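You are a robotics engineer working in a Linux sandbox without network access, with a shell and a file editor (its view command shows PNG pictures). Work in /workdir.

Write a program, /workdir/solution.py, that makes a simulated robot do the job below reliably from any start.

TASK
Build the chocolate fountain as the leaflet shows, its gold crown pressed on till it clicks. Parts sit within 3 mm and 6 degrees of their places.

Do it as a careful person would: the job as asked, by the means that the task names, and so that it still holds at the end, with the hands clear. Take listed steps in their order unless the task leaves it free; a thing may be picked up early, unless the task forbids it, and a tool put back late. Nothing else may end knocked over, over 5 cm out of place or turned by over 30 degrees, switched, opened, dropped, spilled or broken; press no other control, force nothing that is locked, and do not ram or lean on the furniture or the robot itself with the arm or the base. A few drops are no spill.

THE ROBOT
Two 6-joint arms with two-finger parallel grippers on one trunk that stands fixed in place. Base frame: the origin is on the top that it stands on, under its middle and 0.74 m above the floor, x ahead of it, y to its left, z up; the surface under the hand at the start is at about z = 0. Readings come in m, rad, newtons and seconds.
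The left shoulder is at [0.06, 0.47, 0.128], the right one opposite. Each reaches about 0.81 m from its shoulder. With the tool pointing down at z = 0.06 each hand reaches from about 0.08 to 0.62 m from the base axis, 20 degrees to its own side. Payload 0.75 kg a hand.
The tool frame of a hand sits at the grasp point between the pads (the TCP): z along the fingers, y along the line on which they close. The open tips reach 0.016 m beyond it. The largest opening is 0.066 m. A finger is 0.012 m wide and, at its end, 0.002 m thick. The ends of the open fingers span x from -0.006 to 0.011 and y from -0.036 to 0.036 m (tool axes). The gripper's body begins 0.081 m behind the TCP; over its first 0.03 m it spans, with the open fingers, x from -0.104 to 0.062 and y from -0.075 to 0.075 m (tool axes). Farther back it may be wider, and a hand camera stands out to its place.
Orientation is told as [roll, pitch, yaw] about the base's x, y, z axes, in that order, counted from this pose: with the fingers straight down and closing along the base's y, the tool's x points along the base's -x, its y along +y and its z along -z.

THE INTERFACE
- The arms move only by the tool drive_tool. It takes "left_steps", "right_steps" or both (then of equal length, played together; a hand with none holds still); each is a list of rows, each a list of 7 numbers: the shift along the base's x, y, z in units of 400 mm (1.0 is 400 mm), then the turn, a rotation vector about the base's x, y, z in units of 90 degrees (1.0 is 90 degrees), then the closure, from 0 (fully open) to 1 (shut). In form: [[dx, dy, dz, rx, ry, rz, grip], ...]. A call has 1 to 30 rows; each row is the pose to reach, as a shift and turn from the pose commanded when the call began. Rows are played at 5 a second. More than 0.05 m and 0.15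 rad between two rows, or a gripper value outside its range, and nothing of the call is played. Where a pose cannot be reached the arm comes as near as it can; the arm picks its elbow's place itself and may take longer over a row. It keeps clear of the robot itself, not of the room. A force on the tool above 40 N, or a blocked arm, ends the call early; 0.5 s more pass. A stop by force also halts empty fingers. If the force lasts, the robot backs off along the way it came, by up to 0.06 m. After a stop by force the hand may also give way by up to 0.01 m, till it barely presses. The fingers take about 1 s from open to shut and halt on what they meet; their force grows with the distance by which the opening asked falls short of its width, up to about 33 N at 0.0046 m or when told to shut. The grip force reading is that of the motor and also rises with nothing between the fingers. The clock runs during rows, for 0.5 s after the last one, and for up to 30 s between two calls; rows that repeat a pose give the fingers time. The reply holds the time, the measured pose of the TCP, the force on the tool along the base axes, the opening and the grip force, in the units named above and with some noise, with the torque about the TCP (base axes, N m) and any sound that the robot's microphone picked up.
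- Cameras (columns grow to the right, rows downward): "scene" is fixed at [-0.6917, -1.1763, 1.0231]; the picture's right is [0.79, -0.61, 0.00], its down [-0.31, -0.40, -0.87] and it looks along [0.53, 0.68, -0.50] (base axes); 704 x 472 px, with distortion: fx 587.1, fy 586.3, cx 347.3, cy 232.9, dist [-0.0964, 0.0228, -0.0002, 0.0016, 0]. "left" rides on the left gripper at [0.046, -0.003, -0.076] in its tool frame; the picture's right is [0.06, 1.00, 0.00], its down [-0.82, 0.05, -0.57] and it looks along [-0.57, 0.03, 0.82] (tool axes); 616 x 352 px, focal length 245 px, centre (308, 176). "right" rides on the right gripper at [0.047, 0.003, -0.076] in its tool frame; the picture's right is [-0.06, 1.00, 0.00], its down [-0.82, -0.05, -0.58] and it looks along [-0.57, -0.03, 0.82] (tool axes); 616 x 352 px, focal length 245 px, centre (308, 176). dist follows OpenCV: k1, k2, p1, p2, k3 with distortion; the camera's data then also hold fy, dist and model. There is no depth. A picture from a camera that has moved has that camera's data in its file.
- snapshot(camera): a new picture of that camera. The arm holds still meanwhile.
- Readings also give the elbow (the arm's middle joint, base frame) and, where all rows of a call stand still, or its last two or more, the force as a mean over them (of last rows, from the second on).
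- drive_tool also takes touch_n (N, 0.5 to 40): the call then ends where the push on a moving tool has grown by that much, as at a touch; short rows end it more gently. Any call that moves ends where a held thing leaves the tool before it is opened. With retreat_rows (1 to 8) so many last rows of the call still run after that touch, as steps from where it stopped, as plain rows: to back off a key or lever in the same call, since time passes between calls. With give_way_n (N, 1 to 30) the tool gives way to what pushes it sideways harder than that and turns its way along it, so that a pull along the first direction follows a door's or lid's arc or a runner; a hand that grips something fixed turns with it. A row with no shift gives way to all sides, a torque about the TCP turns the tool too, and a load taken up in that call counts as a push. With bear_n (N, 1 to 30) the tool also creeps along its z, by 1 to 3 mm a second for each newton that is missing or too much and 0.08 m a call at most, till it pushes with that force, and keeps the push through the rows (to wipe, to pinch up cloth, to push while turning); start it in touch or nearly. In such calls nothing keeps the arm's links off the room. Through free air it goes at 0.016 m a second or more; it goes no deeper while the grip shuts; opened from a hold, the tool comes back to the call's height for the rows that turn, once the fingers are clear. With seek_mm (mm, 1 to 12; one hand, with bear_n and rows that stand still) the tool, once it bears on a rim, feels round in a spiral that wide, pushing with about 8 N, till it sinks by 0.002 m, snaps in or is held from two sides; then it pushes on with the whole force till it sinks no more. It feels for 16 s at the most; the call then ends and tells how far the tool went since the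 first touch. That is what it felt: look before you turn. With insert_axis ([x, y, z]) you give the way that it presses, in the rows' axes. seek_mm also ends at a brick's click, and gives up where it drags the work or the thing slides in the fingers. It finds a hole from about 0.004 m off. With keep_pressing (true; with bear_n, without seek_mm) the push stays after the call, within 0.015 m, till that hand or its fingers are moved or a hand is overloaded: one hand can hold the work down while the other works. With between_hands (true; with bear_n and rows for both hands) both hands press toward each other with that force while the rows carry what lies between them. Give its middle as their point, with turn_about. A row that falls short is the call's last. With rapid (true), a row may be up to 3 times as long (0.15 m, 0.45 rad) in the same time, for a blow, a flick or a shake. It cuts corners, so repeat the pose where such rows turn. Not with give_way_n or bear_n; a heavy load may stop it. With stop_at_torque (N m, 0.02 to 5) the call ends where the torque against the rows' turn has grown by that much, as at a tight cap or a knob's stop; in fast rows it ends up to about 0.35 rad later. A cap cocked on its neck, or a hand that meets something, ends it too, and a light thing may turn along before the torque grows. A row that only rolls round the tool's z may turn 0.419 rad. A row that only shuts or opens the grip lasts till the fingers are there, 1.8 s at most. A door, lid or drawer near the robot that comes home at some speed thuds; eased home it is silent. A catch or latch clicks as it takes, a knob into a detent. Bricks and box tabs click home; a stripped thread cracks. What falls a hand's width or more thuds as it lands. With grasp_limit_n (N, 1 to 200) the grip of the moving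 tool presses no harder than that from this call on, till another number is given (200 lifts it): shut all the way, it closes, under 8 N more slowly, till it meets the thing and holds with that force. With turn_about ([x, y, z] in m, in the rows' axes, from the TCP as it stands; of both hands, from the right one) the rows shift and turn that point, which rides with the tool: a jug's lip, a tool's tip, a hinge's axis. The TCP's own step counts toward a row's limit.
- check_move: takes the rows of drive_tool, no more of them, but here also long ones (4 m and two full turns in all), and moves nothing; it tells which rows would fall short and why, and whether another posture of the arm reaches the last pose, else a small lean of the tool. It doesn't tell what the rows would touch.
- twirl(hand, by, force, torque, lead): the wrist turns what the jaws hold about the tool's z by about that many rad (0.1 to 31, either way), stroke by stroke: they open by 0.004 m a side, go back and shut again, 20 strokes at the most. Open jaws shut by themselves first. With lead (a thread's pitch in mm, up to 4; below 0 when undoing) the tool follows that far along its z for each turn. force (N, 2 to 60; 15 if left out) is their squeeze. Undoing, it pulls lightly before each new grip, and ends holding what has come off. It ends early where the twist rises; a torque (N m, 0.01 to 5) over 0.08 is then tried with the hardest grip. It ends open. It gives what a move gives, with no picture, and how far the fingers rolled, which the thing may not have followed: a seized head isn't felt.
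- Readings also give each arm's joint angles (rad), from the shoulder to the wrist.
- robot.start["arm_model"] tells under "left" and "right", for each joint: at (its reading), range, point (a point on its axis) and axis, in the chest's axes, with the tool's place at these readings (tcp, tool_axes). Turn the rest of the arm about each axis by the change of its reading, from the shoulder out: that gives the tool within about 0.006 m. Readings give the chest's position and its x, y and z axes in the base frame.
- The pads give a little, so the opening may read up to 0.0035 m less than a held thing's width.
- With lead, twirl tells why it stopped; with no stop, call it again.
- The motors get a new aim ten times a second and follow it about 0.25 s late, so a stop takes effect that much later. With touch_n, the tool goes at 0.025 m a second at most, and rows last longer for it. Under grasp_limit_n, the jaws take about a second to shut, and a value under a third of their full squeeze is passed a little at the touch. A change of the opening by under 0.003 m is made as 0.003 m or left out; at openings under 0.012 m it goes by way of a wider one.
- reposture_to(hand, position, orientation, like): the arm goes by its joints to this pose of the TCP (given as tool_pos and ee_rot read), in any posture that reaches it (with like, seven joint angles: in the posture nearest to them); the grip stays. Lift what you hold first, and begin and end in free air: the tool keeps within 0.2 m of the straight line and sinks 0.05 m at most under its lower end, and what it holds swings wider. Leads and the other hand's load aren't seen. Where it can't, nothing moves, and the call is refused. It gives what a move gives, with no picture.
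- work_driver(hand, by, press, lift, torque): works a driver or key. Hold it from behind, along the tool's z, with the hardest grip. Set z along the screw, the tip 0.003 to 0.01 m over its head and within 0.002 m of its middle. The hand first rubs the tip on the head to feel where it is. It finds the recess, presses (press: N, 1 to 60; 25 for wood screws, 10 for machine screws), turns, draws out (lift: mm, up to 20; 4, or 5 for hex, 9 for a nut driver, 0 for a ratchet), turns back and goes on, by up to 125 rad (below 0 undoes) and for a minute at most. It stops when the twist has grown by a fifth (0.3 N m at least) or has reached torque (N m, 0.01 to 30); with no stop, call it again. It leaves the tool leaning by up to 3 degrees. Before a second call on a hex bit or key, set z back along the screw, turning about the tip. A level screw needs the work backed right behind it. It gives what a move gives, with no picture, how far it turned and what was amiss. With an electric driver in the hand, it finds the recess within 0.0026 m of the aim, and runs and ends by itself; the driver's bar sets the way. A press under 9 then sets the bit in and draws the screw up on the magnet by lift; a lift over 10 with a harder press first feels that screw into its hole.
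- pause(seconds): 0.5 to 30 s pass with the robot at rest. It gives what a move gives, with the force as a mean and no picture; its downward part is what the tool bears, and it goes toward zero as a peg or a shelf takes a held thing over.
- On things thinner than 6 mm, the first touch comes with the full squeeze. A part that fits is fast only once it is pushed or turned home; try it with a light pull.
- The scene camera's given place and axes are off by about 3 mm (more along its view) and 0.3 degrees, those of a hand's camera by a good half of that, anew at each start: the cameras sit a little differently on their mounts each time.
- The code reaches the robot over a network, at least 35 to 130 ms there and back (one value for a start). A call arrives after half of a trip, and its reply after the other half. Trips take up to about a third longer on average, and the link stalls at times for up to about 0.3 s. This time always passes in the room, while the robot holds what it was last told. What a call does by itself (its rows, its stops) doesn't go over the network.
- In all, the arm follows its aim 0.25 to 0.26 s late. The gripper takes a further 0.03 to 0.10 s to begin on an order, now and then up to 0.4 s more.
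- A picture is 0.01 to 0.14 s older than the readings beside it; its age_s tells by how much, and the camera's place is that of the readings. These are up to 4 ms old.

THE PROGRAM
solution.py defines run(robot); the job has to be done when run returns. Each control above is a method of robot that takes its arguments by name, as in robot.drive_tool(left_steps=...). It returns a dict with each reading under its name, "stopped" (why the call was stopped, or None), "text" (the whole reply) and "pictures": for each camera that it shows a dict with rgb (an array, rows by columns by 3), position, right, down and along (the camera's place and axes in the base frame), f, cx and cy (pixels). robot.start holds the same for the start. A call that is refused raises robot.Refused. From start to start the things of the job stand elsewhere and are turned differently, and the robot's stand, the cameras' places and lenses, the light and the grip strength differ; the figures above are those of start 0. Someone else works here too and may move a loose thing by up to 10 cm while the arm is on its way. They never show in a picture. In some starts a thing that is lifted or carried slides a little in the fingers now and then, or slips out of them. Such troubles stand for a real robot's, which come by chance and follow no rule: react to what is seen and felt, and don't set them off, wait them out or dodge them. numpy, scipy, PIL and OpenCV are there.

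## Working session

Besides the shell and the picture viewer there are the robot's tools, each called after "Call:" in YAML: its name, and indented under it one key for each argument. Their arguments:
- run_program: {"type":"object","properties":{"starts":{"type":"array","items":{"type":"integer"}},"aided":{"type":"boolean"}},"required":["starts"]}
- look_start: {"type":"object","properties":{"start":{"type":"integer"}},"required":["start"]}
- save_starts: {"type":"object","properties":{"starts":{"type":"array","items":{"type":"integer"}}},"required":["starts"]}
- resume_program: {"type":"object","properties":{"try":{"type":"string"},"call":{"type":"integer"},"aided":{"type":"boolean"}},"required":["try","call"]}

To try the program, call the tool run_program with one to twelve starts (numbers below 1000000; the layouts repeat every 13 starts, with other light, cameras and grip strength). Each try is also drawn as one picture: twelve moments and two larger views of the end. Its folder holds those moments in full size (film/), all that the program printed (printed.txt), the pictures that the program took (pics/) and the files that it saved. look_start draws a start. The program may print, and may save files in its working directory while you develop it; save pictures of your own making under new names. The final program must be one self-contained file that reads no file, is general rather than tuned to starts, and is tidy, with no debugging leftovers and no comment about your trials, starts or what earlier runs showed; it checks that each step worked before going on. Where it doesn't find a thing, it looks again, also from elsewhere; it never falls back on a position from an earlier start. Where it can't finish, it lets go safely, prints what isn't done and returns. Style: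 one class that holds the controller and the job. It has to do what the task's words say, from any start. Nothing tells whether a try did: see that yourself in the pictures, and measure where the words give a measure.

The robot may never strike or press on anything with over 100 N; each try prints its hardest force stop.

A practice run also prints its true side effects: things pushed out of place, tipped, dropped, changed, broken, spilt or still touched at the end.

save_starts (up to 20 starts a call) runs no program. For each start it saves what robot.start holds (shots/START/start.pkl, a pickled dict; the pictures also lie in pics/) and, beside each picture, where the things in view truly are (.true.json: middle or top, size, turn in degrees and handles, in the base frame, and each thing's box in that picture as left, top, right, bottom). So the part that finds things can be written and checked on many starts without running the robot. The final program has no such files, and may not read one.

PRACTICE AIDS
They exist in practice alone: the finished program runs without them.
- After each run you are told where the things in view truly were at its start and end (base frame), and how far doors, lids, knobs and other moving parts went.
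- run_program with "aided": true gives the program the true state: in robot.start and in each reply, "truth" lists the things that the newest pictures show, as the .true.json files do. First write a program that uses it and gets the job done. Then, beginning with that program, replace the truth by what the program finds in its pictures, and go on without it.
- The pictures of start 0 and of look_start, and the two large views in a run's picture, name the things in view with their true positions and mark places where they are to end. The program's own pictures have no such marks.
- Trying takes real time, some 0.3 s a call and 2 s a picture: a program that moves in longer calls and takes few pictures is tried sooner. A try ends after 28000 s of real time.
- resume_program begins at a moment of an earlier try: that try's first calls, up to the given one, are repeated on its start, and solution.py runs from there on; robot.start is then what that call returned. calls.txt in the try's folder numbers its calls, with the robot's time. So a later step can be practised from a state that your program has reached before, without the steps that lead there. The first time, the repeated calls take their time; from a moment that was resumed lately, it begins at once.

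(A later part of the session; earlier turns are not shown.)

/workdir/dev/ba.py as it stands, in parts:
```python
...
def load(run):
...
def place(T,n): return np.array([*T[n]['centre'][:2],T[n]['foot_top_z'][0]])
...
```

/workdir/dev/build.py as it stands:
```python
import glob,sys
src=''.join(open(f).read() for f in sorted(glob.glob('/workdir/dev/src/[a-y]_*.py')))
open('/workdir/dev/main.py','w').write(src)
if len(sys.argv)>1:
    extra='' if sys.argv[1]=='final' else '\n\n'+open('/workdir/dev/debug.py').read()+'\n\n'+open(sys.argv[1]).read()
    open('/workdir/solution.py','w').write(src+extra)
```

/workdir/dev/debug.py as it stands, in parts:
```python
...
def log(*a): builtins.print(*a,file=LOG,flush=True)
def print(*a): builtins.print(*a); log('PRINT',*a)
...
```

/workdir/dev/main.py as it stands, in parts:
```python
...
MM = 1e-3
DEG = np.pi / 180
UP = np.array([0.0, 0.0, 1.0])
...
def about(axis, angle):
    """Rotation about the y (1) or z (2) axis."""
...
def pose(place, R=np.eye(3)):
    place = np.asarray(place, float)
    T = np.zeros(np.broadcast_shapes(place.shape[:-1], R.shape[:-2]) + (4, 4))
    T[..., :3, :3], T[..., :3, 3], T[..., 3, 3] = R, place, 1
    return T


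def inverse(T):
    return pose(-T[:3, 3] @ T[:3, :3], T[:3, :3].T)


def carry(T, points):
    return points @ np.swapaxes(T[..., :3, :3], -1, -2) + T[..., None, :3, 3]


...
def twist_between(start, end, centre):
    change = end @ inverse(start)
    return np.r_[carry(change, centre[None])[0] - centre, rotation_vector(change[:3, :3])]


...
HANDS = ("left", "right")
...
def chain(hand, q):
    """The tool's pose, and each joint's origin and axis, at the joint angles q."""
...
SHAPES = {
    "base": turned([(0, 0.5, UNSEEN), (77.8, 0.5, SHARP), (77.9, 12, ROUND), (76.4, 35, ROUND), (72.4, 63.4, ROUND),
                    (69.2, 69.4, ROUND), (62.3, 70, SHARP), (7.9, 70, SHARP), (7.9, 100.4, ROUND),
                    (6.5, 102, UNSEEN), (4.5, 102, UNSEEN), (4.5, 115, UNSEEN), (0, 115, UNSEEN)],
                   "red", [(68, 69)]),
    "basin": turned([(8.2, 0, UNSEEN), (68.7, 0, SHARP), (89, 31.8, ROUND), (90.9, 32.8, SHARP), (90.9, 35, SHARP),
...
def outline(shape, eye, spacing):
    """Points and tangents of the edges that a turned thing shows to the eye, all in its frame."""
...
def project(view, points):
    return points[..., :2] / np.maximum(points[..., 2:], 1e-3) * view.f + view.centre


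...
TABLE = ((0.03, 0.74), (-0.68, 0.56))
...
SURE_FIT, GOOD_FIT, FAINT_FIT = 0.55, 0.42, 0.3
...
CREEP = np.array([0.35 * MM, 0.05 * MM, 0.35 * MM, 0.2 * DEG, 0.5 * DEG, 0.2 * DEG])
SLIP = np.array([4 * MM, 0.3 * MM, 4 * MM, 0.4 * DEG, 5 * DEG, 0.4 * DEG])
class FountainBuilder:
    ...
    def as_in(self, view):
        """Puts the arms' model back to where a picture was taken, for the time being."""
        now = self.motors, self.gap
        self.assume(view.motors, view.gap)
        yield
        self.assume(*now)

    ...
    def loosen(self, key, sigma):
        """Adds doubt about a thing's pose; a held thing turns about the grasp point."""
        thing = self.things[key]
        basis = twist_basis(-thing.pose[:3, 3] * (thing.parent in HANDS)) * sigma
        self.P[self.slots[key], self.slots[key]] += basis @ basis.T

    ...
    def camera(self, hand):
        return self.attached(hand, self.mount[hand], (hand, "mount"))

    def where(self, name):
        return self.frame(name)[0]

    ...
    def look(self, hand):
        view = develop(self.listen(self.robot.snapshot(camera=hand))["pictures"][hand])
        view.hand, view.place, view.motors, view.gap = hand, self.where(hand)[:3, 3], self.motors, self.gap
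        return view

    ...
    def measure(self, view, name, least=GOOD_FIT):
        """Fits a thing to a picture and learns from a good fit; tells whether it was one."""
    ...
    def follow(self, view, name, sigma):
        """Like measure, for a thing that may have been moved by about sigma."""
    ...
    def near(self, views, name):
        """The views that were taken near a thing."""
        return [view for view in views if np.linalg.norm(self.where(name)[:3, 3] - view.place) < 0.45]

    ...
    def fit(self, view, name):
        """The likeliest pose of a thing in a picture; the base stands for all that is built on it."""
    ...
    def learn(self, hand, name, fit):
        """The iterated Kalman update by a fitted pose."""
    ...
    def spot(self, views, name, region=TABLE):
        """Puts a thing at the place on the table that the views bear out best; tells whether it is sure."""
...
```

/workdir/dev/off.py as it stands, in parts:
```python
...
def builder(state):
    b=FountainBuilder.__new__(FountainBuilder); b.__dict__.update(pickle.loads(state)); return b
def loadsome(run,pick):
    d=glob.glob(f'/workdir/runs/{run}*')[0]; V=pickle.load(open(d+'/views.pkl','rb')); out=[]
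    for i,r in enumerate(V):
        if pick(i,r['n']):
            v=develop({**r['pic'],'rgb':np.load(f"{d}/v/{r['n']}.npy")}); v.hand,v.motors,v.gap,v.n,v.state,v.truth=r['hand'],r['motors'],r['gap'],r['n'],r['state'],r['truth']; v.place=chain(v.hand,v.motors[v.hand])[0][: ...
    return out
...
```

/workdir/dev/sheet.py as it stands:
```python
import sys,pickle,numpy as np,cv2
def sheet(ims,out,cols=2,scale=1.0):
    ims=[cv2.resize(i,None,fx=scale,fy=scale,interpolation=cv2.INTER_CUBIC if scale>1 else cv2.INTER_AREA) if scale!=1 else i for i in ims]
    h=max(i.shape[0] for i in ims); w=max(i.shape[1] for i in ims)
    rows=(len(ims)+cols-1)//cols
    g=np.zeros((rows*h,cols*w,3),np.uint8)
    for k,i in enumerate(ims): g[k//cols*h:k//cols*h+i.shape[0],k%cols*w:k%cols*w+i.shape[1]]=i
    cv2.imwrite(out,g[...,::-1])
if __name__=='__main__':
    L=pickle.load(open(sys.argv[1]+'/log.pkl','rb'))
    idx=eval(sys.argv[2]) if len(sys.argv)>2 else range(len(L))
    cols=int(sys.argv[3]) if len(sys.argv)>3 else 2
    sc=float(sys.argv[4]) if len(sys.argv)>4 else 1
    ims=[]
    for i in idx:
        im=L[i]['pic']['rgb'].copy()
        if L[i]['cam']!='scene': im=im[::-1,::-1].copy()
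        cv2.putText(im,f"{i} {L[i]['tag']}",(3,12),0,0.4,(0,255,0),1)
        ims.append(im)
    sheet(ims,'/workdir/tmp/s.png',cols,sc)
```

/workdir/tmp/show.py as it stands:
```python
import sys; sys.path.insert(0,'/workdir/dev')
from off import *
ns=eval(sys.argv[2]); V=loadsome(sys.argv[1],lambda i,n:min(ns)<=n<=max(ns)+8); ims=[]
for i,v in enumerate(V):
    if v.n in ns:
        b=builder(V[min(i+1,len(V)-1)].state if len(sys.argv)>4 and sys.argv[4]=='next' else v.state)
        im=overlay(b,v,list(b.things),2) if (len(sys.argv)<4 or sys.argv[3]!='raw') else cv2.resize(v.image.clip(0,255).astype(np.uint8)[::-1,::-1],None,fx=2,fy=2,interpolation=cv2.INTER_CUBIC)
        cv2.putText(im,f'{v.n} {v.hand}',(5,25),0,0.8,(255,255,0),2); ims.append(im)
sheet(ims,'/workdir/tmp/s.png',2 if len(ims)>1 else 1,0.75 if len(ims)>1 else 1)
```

View /workdir/tmp/s1.png

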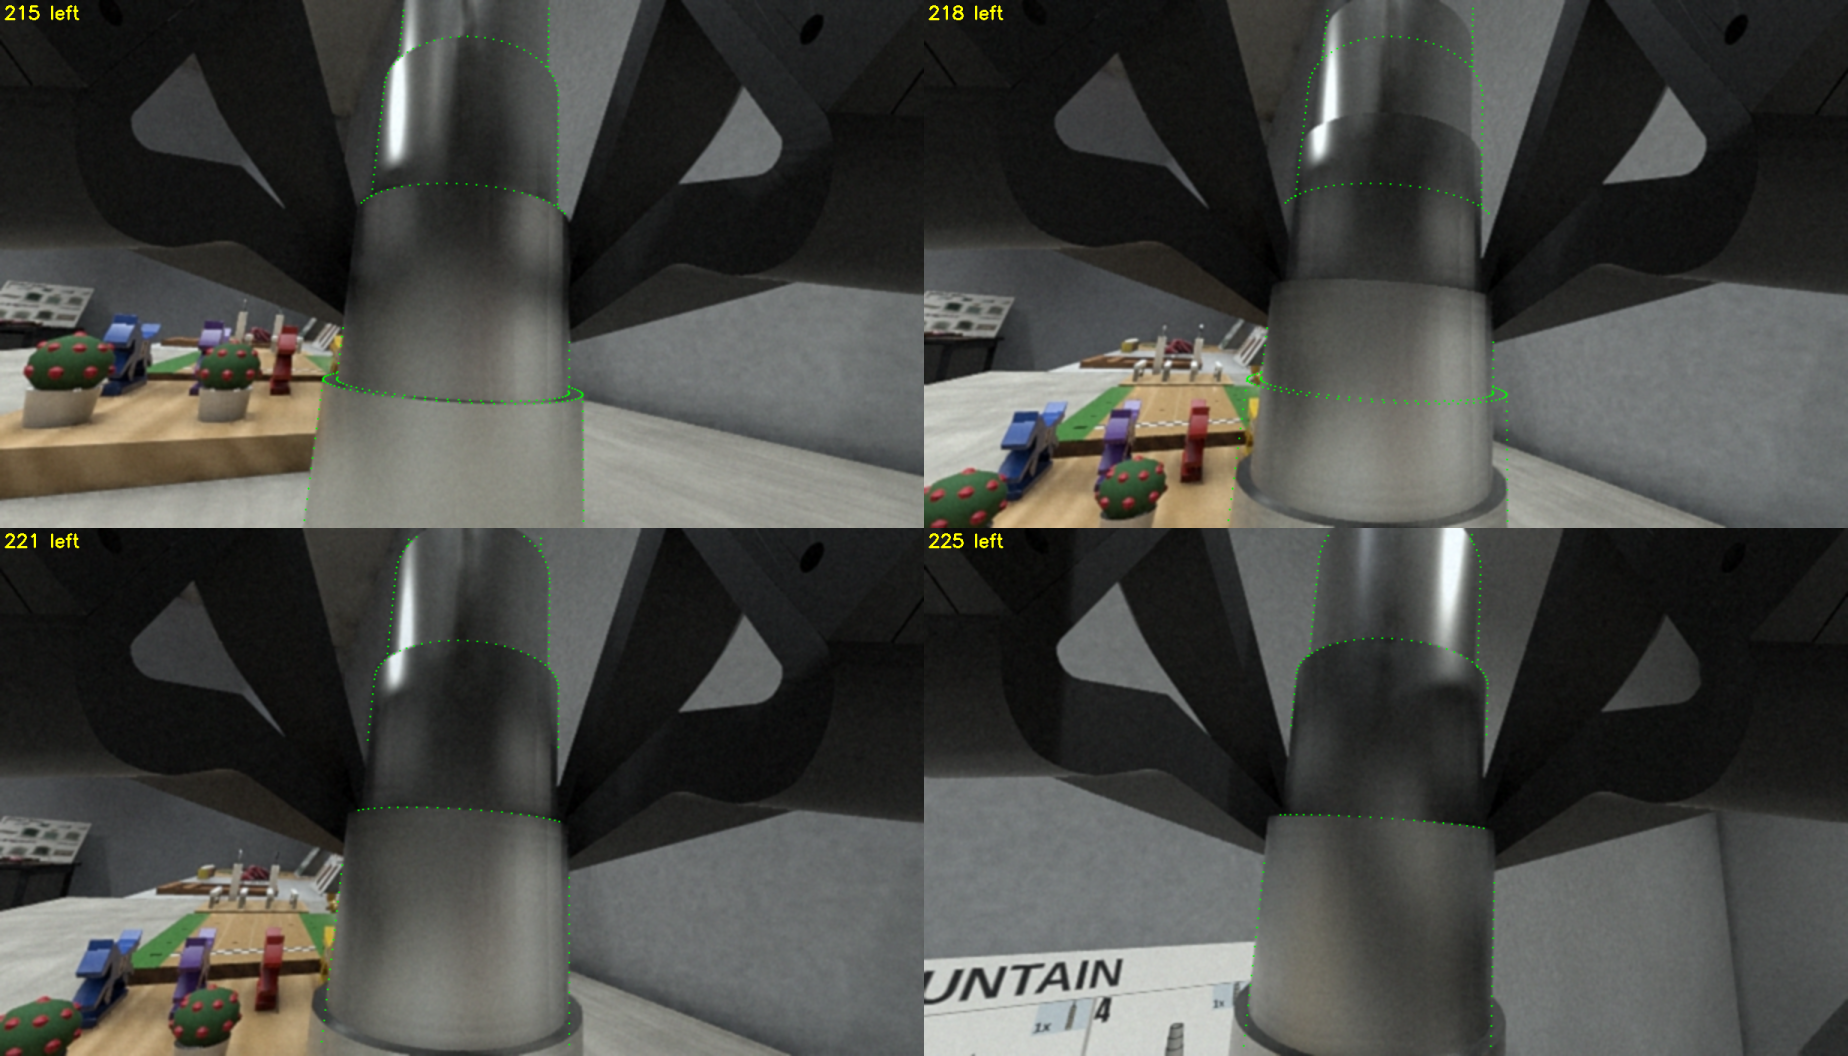

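View /workdir/tmp/s.png

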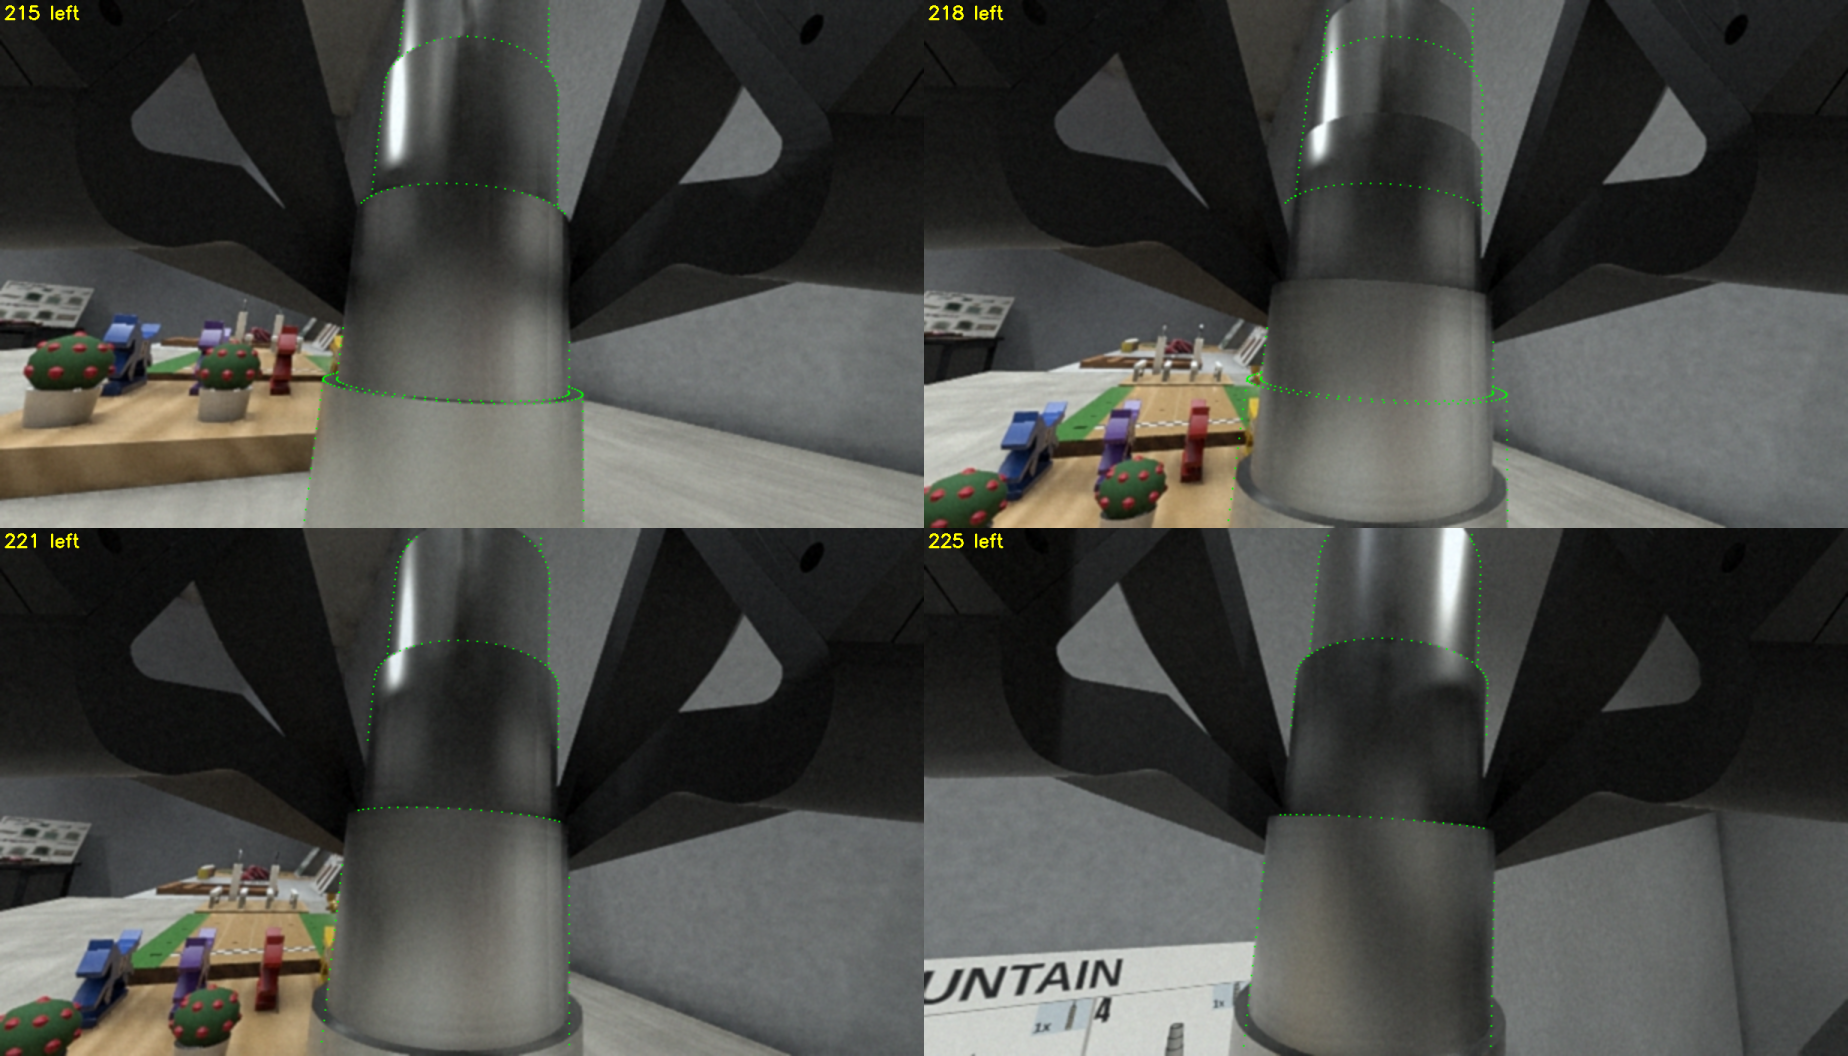

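```bash
cd /workdir && cat > tmp/c1.py <<'EOF'
import sys; sys.path.insert(0,'dev')
from off import *
V=loadsome('037_start140',lambda i,n:n in(38,68,70,73,117,119)); 
b=builder(V[-1].state); ims=[]
for v in V:
    with b.as_in(v):
        f=b.fit(v,'crown'); cam=b.camera(v.hand)[0]
    c=project(v,carry(inverse(cam),b.where('crown')[None,:3,3]+0.013*UP))[0].astype(int); k=40
    pts,_=outline(SHAPES['crown'],inverse(f.pose)[:3,3],0.002); U=(project(v,carry(f.pose,pts))-(c-k)+0.5)*5-0.5
    im=cv2.copyMakeBorder(v.image.clip(0,255).astype(np.uint8),k,k,k,k,0)[c[1]:c[1]+2*k,c[0]:c[0]+2*k]; im=cv2.resize(im,None,fx=5,fy=5,interpolation=cv2.INTER_CUBIC)
    im2=im.copy()
    for a in U: cv2.circle(im2,tuple(int(x) for x in a),1,(0,255,0),-1)
    im=np.ascontiguousarray(np.vstack([im[::-1,::-1],im2[::-1,::-1]])); cv2.putText(im,f'{v.n} {f.score:.2f}',(5,25),0,0.8,(255,0,0),2); ims.append(im)
sheet(ims,'tmp/s.png',6,0.75)
EOF
python3 tmp/c1.py
```

```text
(no output)
```

View /workdir/tmp/s.png

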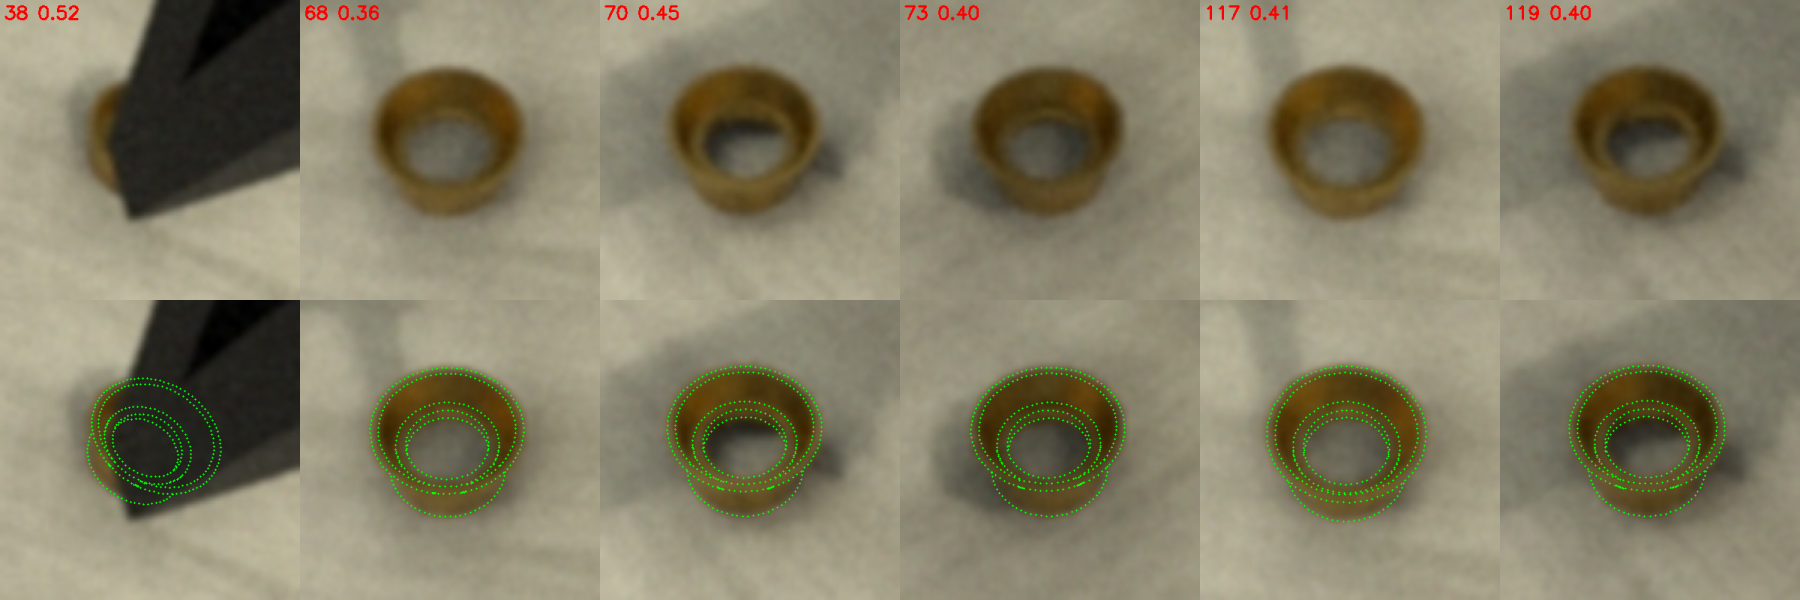

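```bash
cd /workdir && cat > tmp/sc.py <<'EOF'
import glob,re,collections,numpy as np
S=collections.defaultdict(list)
for f in sorted(glob.glob('runs/03[017]_*/log.txt')):
    run=f.split('/')[1]; phase='explore'; cur=None; per=collections.OrderedDict(); hand=None; k=0
    for l in open(f):
        if l.startswith('PLAN'): m=re.match(r'PLAN (.*) (left|right) tilt',l); cur,hand=m.groups(); phase='pick'; first=True
        elif l.startswith('MARK picked'): phase='put'
        elif l.startswith('RECOVER'): phase='rec'
        elif l.startswith('MARK added'): phase='none'
        m=re.match(r'    fit (\d+) (\w+) (.*)\+0 n0 sc (\S+)',l)
        if m and phase in('pick','put'):
            n,h,name,sc=m.groups(); ph=phase
            if phase=='pick':
                if first is True: first=n
                ph='far' if first==n else 'near'
            else: ph='own' if h==hand else 'watch'
            key=(name,ph if name==cur or ph=='far' else 'tower-'+ph,run,int(n)); per[key]=max(per.get(key,0),float(sc))
    for (name,ph,run,n),sc in per.items(): S[name,ph].append((sc,run[-3:],n))
for k in sorted(S):
    v=sorted(S[k]); a=np.array([x[0] for x in v])
    print(f'{k[0]:12s}{k[1]:12s} n{len(a):4d} p5 {np.percentile(a,5):.2f} med {np.median(a):.2f} low',' '.join(f'{s:.2f}@{r}:{n}' for s,r,n in v[:6]))
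EOF
python3 tmp/sc.py
```

```text
auger       near         n 138 p5 0.52 med 0.66 low 0.46@125:141 0.46@125:143 0.51@114:154 0.52@114:138 0.52@114:140 0.52@114:144
auger       own          n 220 p5 0.54 med 0.65 low 0.47@125:197 0.50@114:186 0.52@114:160 0.52@114:179 0.52@114:191 0.52@125:192
auger       tower-watch  n 139 p5 0.47 med 0.60 low 0.40@117:244 0.42@117:248 0.43@117:238 0.45@117:232 0.45@212:252 0.46@212:237
auger       watch        n 197 p5 0.50 med 0.67 low 0.43@117:181 0.44@117:168 0.44@117:172 0.44@117:188 0.45@117:185 0.46@117:176
base        tower-own    n 146 p5 0.56 med 0.76 low 0.49@117:695 0.52@142:885 0.52@212:734 0.53@147:513 0.53@212:568 0.54@112:715
base        tower-watch  n1995 p5 0.54 med 0.71 low 0.38@114:253 0.40@212:237 0.41@114:773 0.42@112:408 0.42@114:757 0.44@112:707
basin       far          n  28 p5 0.65 med 0.82 low 0.62@114:69 0.62@124:69 0.71@117:67 0.72@115:79 0.72@125:70 0.72@141:69
basin       near         n 165 p5 0.60 med 0.79 low 0.07@118:75 0.48@114:85 0.53@114:82 0.53@124:85 0.55@115:95 0.59@114:71
basin       own          n 260 p5 0.50 med 0.65 low 0.45@114:118 0.46@114:88 0.47@114:91 0.47@114:112 0.47@114:121 0.47@125:117
basin       tower-watch  n 216 p5 0.58 med 0.70 low 0.53@117:280 0.56@117:271 0.56@117:275 0.57@114:253 0.57@115:259 0.57@115:284
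basin       watch        n 233 p5 0.48 med 0.64 low 0.38@212:95 0.41@117:115 0.44@117:107 0.45@147:114 0.46@116:109 0.46@123:112
column      far          n  23 p5 0.69 med 0.82 low 0.69@114:199 0.69@125:208 0.73@123:197 0.78@115:205 0.79@117:203 0.79@146:196
column      near         n 138 p5 0.55 med 0.79 low 0.33@214:218 0.41@114:212 0.43@114:215 0.53@115:221 0.53@123:213 0.54@123:205
column      own          n 399 p5 0.59 med 0.76 low 0.45@123:217 0.46@114:219 0.50@114:222 0.51@114:226 0.51@114:242 0.51@114:245
column      tower-watch  n 720 p5 0.57 med 0.76 low 0.43@125:525 0.45@114:475 0.45@126:513 0.47@207:531 0.49@114:481 0.49@114:552
column      watch        n 377 p5 0.55 med 0.71 low 0.50@116:282 0.50@117:283 0.50@117:286 0.51@116:286 0.51@117:267 0.51@207:295
crown       far          n  23 p5 0.51 med 0.76 low 0.48@207:543 0.50@116:531 0.55@142:539 0.65@146:531 0.66@212:575 0.73@115:566
crown       near         n 135 p5 0.52 med 0.69 low 0.01@112:536 0.45@116:544 0.49@116:537 0.49@116:539 0.49@207:556 0.51@116:533
crown       own          n 254 p5 0.62 med 0.71 low 0.57@212:597 0.59@116:593 0.59@212:609 0.59@212:628 0.60@114:617 0.60@212:600
crown       watch        n 258 p5 0.60 med 0.75 low 0.52@123:581 0.54@117:590 0.54@125:615 0.55@125:604 0.55@125:617 0.57@123:578
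guide       far          n  28 p5 0.63 med 0.74 low 0.61@115:656 0.63@116:778 0.64@116:737 0.64@117:622 0.66@207:691 0.66@212:665
guide       near         n 156 p5 0.45 med 0.66 low 0.04@114:707 0.05@144:624 0.39@116:833 0.40@116:786 0.42@116:745 0.43@116:702
guide       own          n 281 p5 0.44 med 0.65 low 0.31@117:674 0.39@207:780 0.40@115:708 0.40@116:866 0.40@116:869 0.41@116:863
guide       watch        n 253 p5 0.39 med 0.60 low 0.25@117:691 0.27@117:688 0.28@114:781 0.29@114:787 0.30@114:790 0.31@114:778
holder      far          n  23 p5 0.74 med 0.82 low 0.72@123:136 0.74@115:144 0.77@114:136 0.77@214:137 0.80@122:136 0.80@142:135
large tier  far          n  22 p5 0.76 med 0.90 low 0.73@113:338 0.76@119:304 0.80@126:292 0.82@117:300 0.84@123:295 0.85@212:308
large tier  near         n 132 p5 0.64 med 0.78 low 0.56@115:320 0.59@146:307 0.59@212:324 0.61@117:316 0.61@147:312 0.63@120:319
large tier  own          n 273 p5 0.57 med 0.68 low 0.49@117:342 0.50@117:338 0.52@117:362 0.52@212:379 0.53@117:346 0.54@117:353
large tier  watch        n 252 p5 0.58 med 0.70 low 0.45@114:341 0.48@114:320 0.48@114:347 0.49@114:344 0.51@125:338 0.54@123:323
medium tier far          n  21 p5 0.57 med 0.86 low 0.53@116:375 0.57@117:375 0.57@207:392 0.64@146:375 0.71@114:423 0.72@115:380
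medium tier near         n 126 p5 0.56 med 0.73 low 0.47@116:391 0.47@207:408 0.51@116:377 0.51@207:394 0.52@142:401 0.55@116:379
medium tier own          n 271 p5 0.54 med 0.70 low 0.42@117:433 0.49@115:409 0.50@212:407 0.50@212:412 0.52@115:405 0.52@115:413
medium tier watch        n 250 p5 0.59 med 0.75 low 0.44@114:448 0.46@123:396 0.49@114:475 0.50@114:452 0.50@146:400 0.55@115:406
small tier  far          n  22 p5 0.68 med 0.82 low 0.67@115:455 0.68@122:458 0.72@212:466 0.74@117:457 0.74@119:456 0.75@113:552
small tier  near         n 128 p5 0.60 med 0.75 low 0.03@212:470 0.48@212:494 0.53@212:502 0.54@212:492 0.56@115:471 0.56@117:473
small tier  own          n 249 p5 0.60 med 0.74 low 0.53@117:493 0.54@117:489 0.55@117:485 0.56@117:499 0.57@117:478 0.57@117:481
small tier  watch        n 228 p5 0.62 med 0.77 low 0.52@114:525 0.53@114:545 0.54@123:503 0.55@114:541 0.55@123:500 0.56@114:537
```

```bash
cd /workdir && cat > tmp/sl.py <<'EOF'
import sys; sys.path.insert(0,'dev')
from off import *
for d in sorted(glob.glob('runs/0[23][01789]_*')):
    try: V=pickle.load(open(d+'/views.pkl','rb'))
    except Exception: continue
    last={}
    for r in V:
        try: b=builder(r['state'])
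        except Exception: break
        for name,th in b.things.items():
            if th.parent in HANDS:
                try: H=inverse(b.where(th.parent))@b.where(name)
                except Exception: continue
                if name in last:
                    H0,n0,up=last[name]; tw=twist_between(H0,H,np.zeros(3))
                    if np.linalg.norm(tw[:3])>0.0035 or np.linalg.norm(tw[3:])>4*DEG: print(d[5:],name,n0,r['n'],'tool',tw[:3]*1e3,tw[3:]/DEG,'down %.1f'%(-tw[:3]@up*1e3))
                last[name]=H,r['n'],b.where(th.parent)[2,:3]
            else: last.pop(name,None)
EOF
python3 tmp/sl.py; grep -h -B3 -A3 "has slipped\|left the tool" runs/03[017]*/log.txt runs/02[89]*/log.txt | grep -E "slipped|heard" | cut -c1-120
```

```text
029_start109 medium tier 378 384 tool [-1.3   0.08  1.43] [0.79 8.94 0.31] down -0.0
029_start110 basin 163 166 tool [2.35 0.   3.16] [-0.02 -1.28  0.03] down 3.9
029_start110 basin 191 192 tool [2.17 0.04 3.84] [-0.31  0.3  -0.53] down 4.4
030_start113 basin 133 135 tool [ 5.39  0.05 -7.36] [-0.48 -2.36  0.04] down -3.5
030_start113 column 263 265 tool [3.37 0.06 1.79] [ 0.28 -2.71 -0.18] down 3.8
030_start114 large tier 366 368 tool [-1.37  0.07  0.87] [ 0.16  6.   -0.53] down -0.7
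030_start114 crown 620 621 tool [-0.9  -0.05 -1.09] [-0.53  4.05  1.82] down -1.4
030_start114 guide 786 787 tool [-3.26 -0.06  2.6 ] [ 0.02  8.83 -0.03] down -1.1
031_start117 column 224 227 tool [ 4.48  0.03 -1.99] [ 0.14 -0.56 -0.26] down 3.0
031_start117 guide 687 688 tool [-3.02 -0.13  2.97] [0.08 8.4  0.09] down -0.5
031_start120 column 228 231 tool [ 2.88  0.11 -2.8 ] [ 0.29 -1.66 -0.4 ] down 0.6
031_start120 crown 552 558 tool [ 6.81  0.12 -0.49] [  0.83 -29.08   0.3 ] down 4.2
031_start123 guide 638 644 tool [3.3  0.06 2.91] [ 0.28 -1.37 -0.21] down 4.4
037_start214 column 221 225 tool [-21.3    0.59  -0.05] [-2.03 -0.7  -1.14] down -19.5
037_start214 column 232 233 tool [ 0.72 -0.   -0.46] [-4.25 -2.43 -2.5 ] down 0.4
037_start214 column 236 237 tool [ 0.71 -0.   -0.44] [ 0.09 -4.86  0.16] down 0.4
037_start214 column 260 261 tool [ 0.73  0.19 -1.32] [-1.5  -4.33 -1.69] down -0.1
037_start214 column 263 264 tool [ 0.74  0.04 -0.76] [ 1.31 -4.61  0.79] down 0.1
037_start214 column 267 268 tool [ 1.18 -0.11  0.63] [ 0.34 -4.28  0.37] down 1.3
037_start214 column 272 273 tool [ 1.09  0.28 -1.32] [-2.15 -3.83 -2.96] down -0.3
PRINT Trouble with the basin: the basin has slipped
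PRINT Trouble with the large tier: the large tier has slipped
   ! 329 pause None ['heard: thud, thud']
   ! 330 reposture_to stopped (left hand): the held thing left the tool; the commanded pose is now the measured one ['he
PRINT Trouble with the column: the column has slipped
```

```bash
cd /workdir && cat > tmp/e3.py <<'EOF'
import sys; sys.path.insert(0,'dev'); from ed import sub
sub('b_', '"gold", [(24, 23)]),', '"gold", [(24, 23)], clarity=0.75),')
sub('e_', '''SURE_FIT, GOOD_FIT, FAINT_FIT = 0.55, 0.42, 0.3
SURE_FIND, LEAFLET_SUPPORT = 0.66, 0.06
''', '''SURE_FIT, GOOD_FIT, FAINT_FIT = 0.55, 0.4, 0.3
SURE_FIND, FAINT_FIND, LEAFLET_SUPPORT = 0.66, 0.5, 0.06
''')
sub('e_', '''SLIP = np.array([4 * MM, 0.3 * MM, 4 * MM, 0.4 * DEG, 5 * DEG, 0.4 * DEG])
''', '''SLIP = np.array([4 * MM, 0.3 * MM, 4 * MM, 0.4 * DEG, 5 * DEG, 0.4 * DEG])
SLIDES, SWINGS = np.arange(0, 41, 8) * MM, np.array([-28, -14, 14, 28]) * DEG
''')
sub('e_', '''    def follow(self, view, name, sigma):
        """Like measure, for a thing that may have been moved by about sigma."""
        with self.as_in(view):
            steady, before = self.fit(view, name), self.P.copy()
            self.loosen(name, sigma)
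            fit = self.fit(view, name)
            if fit.score < steady.score + 0.04:
                fit, self.P = steady, before
            good = fit.score >= GOOD_FIT * SHAPES[name].clarity
            if good:
                self.learn(view.hand, name, fit)
            else:
                self.P = before
        return good
''', '''    def follow(self, view, name, sigma, least=GOOD_FIT, moves=()):
        """Like measure, for a thing that may have been moved by about sigma, or by that much more than one of moves."""
        with self.as_in(view):
            thing, before = self.things[name], self.P.copy()
            start, options = thing.pose, [(self.fit(view, name), 0, thing.pose, before)]
            self.loosen(name, sigma)
            for move, cost in [(np.eye(4), 0.04)] + [(move, 0.1) for move in moves]:
                thing.pose = move @ start
                options.append((self.fit(view, name), cost, thing.pose, self.P))
            fit, _, thing.pose, self.P = max(options, key=lambda option: option[0].score - option[1])
            good = fit.score >= least * SHAPES[name].clarity
            if good:
                self.learn(view.hand, name, fit)
            else:
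                thing.pose, self.P = start, before
        return good
''')
sub('e_', '''        """Learns from the near views that surely show a thing; tells whether there was one."""
        return sum(self.measure(view, name, SURE_FIT) for view in self.near(views, name)) > 0
''', '''        """Learns from the near views that show a thing well; tells whether there was one."""
        return sum(self.measure(view, name) for view in self.near(views, name)) > 0
''')
sub('g_', '''    def spot(self, views, name, region=TABLE):
        """Puts a thing at the place on the table that the views bear out best; tells whether it is sure."""''',
'''    def spot(self, views, name, least, region=TABLE):
        """Puts a thing at the place on the table that the views bear out best; tells whether they do so enough."""''')
sub('g_', '>= SURE_FIND and self.confirm', '>= least and self.confirm')
sub('g_', '''            if not self.spot(views, name):
''', '''            if not self.spot(views, name, SURE_FIND):
''')
sub('g_', '''        for _ in range(2):
            place''', '''        for least in (SURE_FIND, FAINT_FIND):
            place''')
sub('g_', 'self.spot(views, name, place[:2, None] + [-0.15, 0.15])', 'self.spot(views, name, least, place[:2, None] + [-0.15, 0.15])')
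sub('g_', '''            if self.spot(views, name):
''', '''            if self.spot(views, name, least):
''')
sub('h_', '''    def sees_hold(self, hand, name):
        """Finds out how a part now sits in the fingers; tells whether that could be seen."""
        view = self.look(hand)
        self.loosen(name, CREEP)
        return any(self.follow(view, name, far * SLIP) for far in (1, 2.5)) or self.measure(view, name, FAINT_FIT)
''', '''    def slips(self, hand):
        """The ways in which a part may have slid down or swung round between the fingers."""
        down = -self.where(hand)[2, :3]
        return [pose(way * down) for way in SLIDES] + [pose(4 * MM * down, about(1, turn)) for turn in SWINGS]

    def sees_hold(self, hand, name):
        """Finds out how a part now sits in the fingers; tells whether that could be seen."""
        view = self.look(hand)
        self.loosen(name, CREEP)
        return self.follow(view, name, SLIP, SURE_FIT) or self.follow(view, name, SLIP, FAINT_FIT, self.slips(hand))
''')
sub('i_', '''        self.measure(view, name)

    def misfit''', '''        if not self.measure(view, name):
            self.follow(view, name, SLIP, moves=self.slips(hand))

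    def misfit''')
sub('e_', 'SLIDES, SWINGS = np.arange(0, 41, 8) * MM', 'SLIDES, SWINGS = np.arange(8, 41, 8) * MM')
EOF
python3 tmp/e3.py && python3 dev/build.py && python3 dev/lint.py
cat > tmp/c2.py <<'EOF'
import sys; sys.path.insert(0,'dev')
from off import *
def rep(b,name,H0):
    H=inverse(b.where(b.things[name].parent))@b.where(name); tw=twist_between(H0,H,np.zeros(3)); return tw[:3]*1e3,tw[3:]/DEG
for run,name,n,wat in (('037_start214','column',218,0),('037_start214','column',225,0),('037_start214','column',229,1),('031_start120','crown',552,0)):
    v=loadsome(run,lambda i,m:m==n)[0]; b=builder(v.state); hand=b.things[name].parent; H0=inverse(b.where(hand))@b.where(name)
    fit=b.fit
    def spy(view,nm):
        f=fit(view,nm); print('%.2f'%f.score,end=' '); return f
    b.fit=spy; b.look=lambda h:v; t=time.time()
    r=b.follow(v,name,SLIP,moves=b.slips(hand)) if wat else b.sees_hold(hand,name)
    print('\n',run,n,r,rep(b,name,H0),'%.1fs'%(time.time()-t))
EOF
python3 tmp/c2.py
```

```text
undefined set()
unused top {'run'}
unknown attr set() unused {'build', '__init__'}
long [] lines 1641
0.20 0.14 0.20 0.14 0.72 0.74 0.72 0.21 0.35 0.50 0.33 0.46 0.19 
 037_start214 218 True (array([15.02,  0.1 ,  6.71]), array([ 0.04, -0.6 , -0.05])) 12.6s
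0.35 0.53 0.35 0.53 0.51 0.49 0.47 0.71 0.70 -0.25 0.53 0.51 0.12 
 037_start214 225 True (array([37.06,  0.08,  6.9 ]), array([ 0.17, -2.66,  0.57])) 9.8s
0.10 0.28 0.32 0.63 0.66 0.69 0.69 0.04 0.24 0.23 0.04 
 037_start214 229 True (array([34.24,  0.17,  9.91]), array([ 0.09,  0.12, -0.19])) 0.7s
0.12 0.21 0.12 0.21 0.23 0.25 0.16 0.10 0.02 0.82 0.79 0.15 0.22 
 031_start120 552 True (array([ 6.79,  0.1 , -0.44]), array([  0.84, -29.07,   0.42])) 4.6s
```

```bash
cd /workdir && grep -l "slipped\|left the tool" runs/*/printed.txt; for d in runs/032_start203 runs/036_start214 runs/036_start212 runs/037_start143; do echo == $d; grep -n "pause" $d/calls.txt | head -3 | cut -c1-100; done; sed -n 322,331p runs/037_start143/calls.txt | cut -c1-220; python3 - <<'EOF'
import sys; sys.path.insert(0,'/workdir/dev')
from off import *
V=pickle.load(open('/workdir/runs/037_start143/views.pkl','rb'))
for r in V:
    if 322<r['n']<345: print(r['n'],r['truth']['large fountain tier']['centre'],r['truth']['large fountain tier']['tilt'],chain('right',r['motors']['right'])[0][:3,3])
EOF
```

```text
runs/030_start113/printed.txt
runs/032_start203/printed.txt
runs/036_start214/printed.txt
runs/037_start143/printed.txt
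runs/037_start214/printed.txt
== runs/032_start203
307:307 334.6 s pause
349:349 385.4 s pause
762:762 768.0 s pause
== runs/036_start214
530:530 546.5 s pause
706:706 702.2 s pause
== runs/036_start212
335:335 375.4 s pause
723:723 748.5 s pause
== runs/037_start143
329:329 352.1 s pause
331:331 354.1 s pause
446:446 467.1 s pause
322 340.0 s drive_tool
323 341.5 s drive_tool
324 341.6 s snapshot
325 346.2 s drive_tool
326 346.3 s snapshot
327 349.0 s reposture_to
328 351.1 s reposture_to
329 352.1 s pause
330 353.1 s drive_tool
331 354.1 s pause
324 [0.278, -0.176, 0.017] 0 [ 0.28 -0.18  0.04]
326 [0.278, -0.175, 0.074] 1 [ 0.28 -0.18  0.09]
336 [0.379, -0.243, 0.017] 180 [ 0.28 -0.13  0.23]
341 [0.379, -0.243, 0.017] 180 [ 0.38 -0.17  0.24]
```

```bash
cd /workdir && sed -n 301,307p runs/032_start203/calls.txt | tr '\n' ';'; echo; sed -n 343,349p runs/032_start203/calls.txt | tr '\n' ';'; echo; sed -n 524,530p runs/036_start214/calls.txt| tr '\n' ';'; echo;  sed -n 329,335p runs/036_start212/calls.txt| tr '\n' ';'; echo; grep -B6 -A3 "has slipped" runs/030_start113/log.txt | cut -c1-160; python3 tmp/show.py 037_start143 "[336,341,338,339,340]" raw
```

```text
301 325.6 s drive_tool;302 326.6 s drive_tool;303 327.6 s drive_tool;304 329.5 s drive_tool;305 329.5 s snapshot;306 333.6 s drive_tool;307 334.6 s pause;
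343 375.8 s drive_tool;344 375.8 s snapshot;345 380.0 s drive_tool;346 382.2 s drive_tool;347 382.2 s snapshot;348 384.4 s reposture_to;349 385.4 s pause;
524 537.8 s drive_tool;525 537.9 s snapshot;526 541.5 s drive_tool;527 543.1 s drive_tool;528 543.2 s snapshot;529 545.5 s reposture_to;530 546.5 s pause;
329 366.5 s drive_tool;330 366.6 s snapshot;331 369.0 s reposture_to;332 370.3 s reposture_to;333 371.9 s reposture_to;334 372.0 s snapshot;335 375.4 s pause;
    fit 121 left basin+0 n0 sc 0.59 sur 0.0 [ 0. -0.  0.] [0. 0. 0.]
    fit 122 right base+0 n0 sc 0.88 sur 0.2 [-0.1  0.  -0.1] [ 0.1 -0.1 -0. ]
    fit 122 right basin+0 n0 sc 0.53 sur 1.5 [ 0.2 -0.4 -0.2] [-0.  0. -0.]
  OBS 122 | h 32.0 aside -0.37 1.38 turn [0.4 0.2]
   ! 123 drive_tool None ['the left tool went since the first touch: [0.0035, -0.005, -0.0038]']
  drive 123 left cmd [0. 0. 0.]  got [  4.2  -4.2 -36.3] [-1.6 -0.5  0.4] gap 27.3 F [-2.9  2.8  4.1] {'bear_n': 5, 'seek_mm': 3, 'insert_axis': [0, 0, -1]} | h
PRINT Trouble with the basin: the basin has slipped
RECOVER 123 basin None
  drive 125 left cmd [0. 0. 8.] [0. 0. 0.] got [-0.5 -0.   0.7] [ 0.2  0.2 -0.1] gap 27.1 F [-1.5 -0.6 -7.3]  | h -3.6 aside -4.21 6.39 turn [1.8 0.5]
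   MOVED 126 fountain basin [0.375, 0.051, 0.088] [0.375, 0.051, 0.094] 0
```

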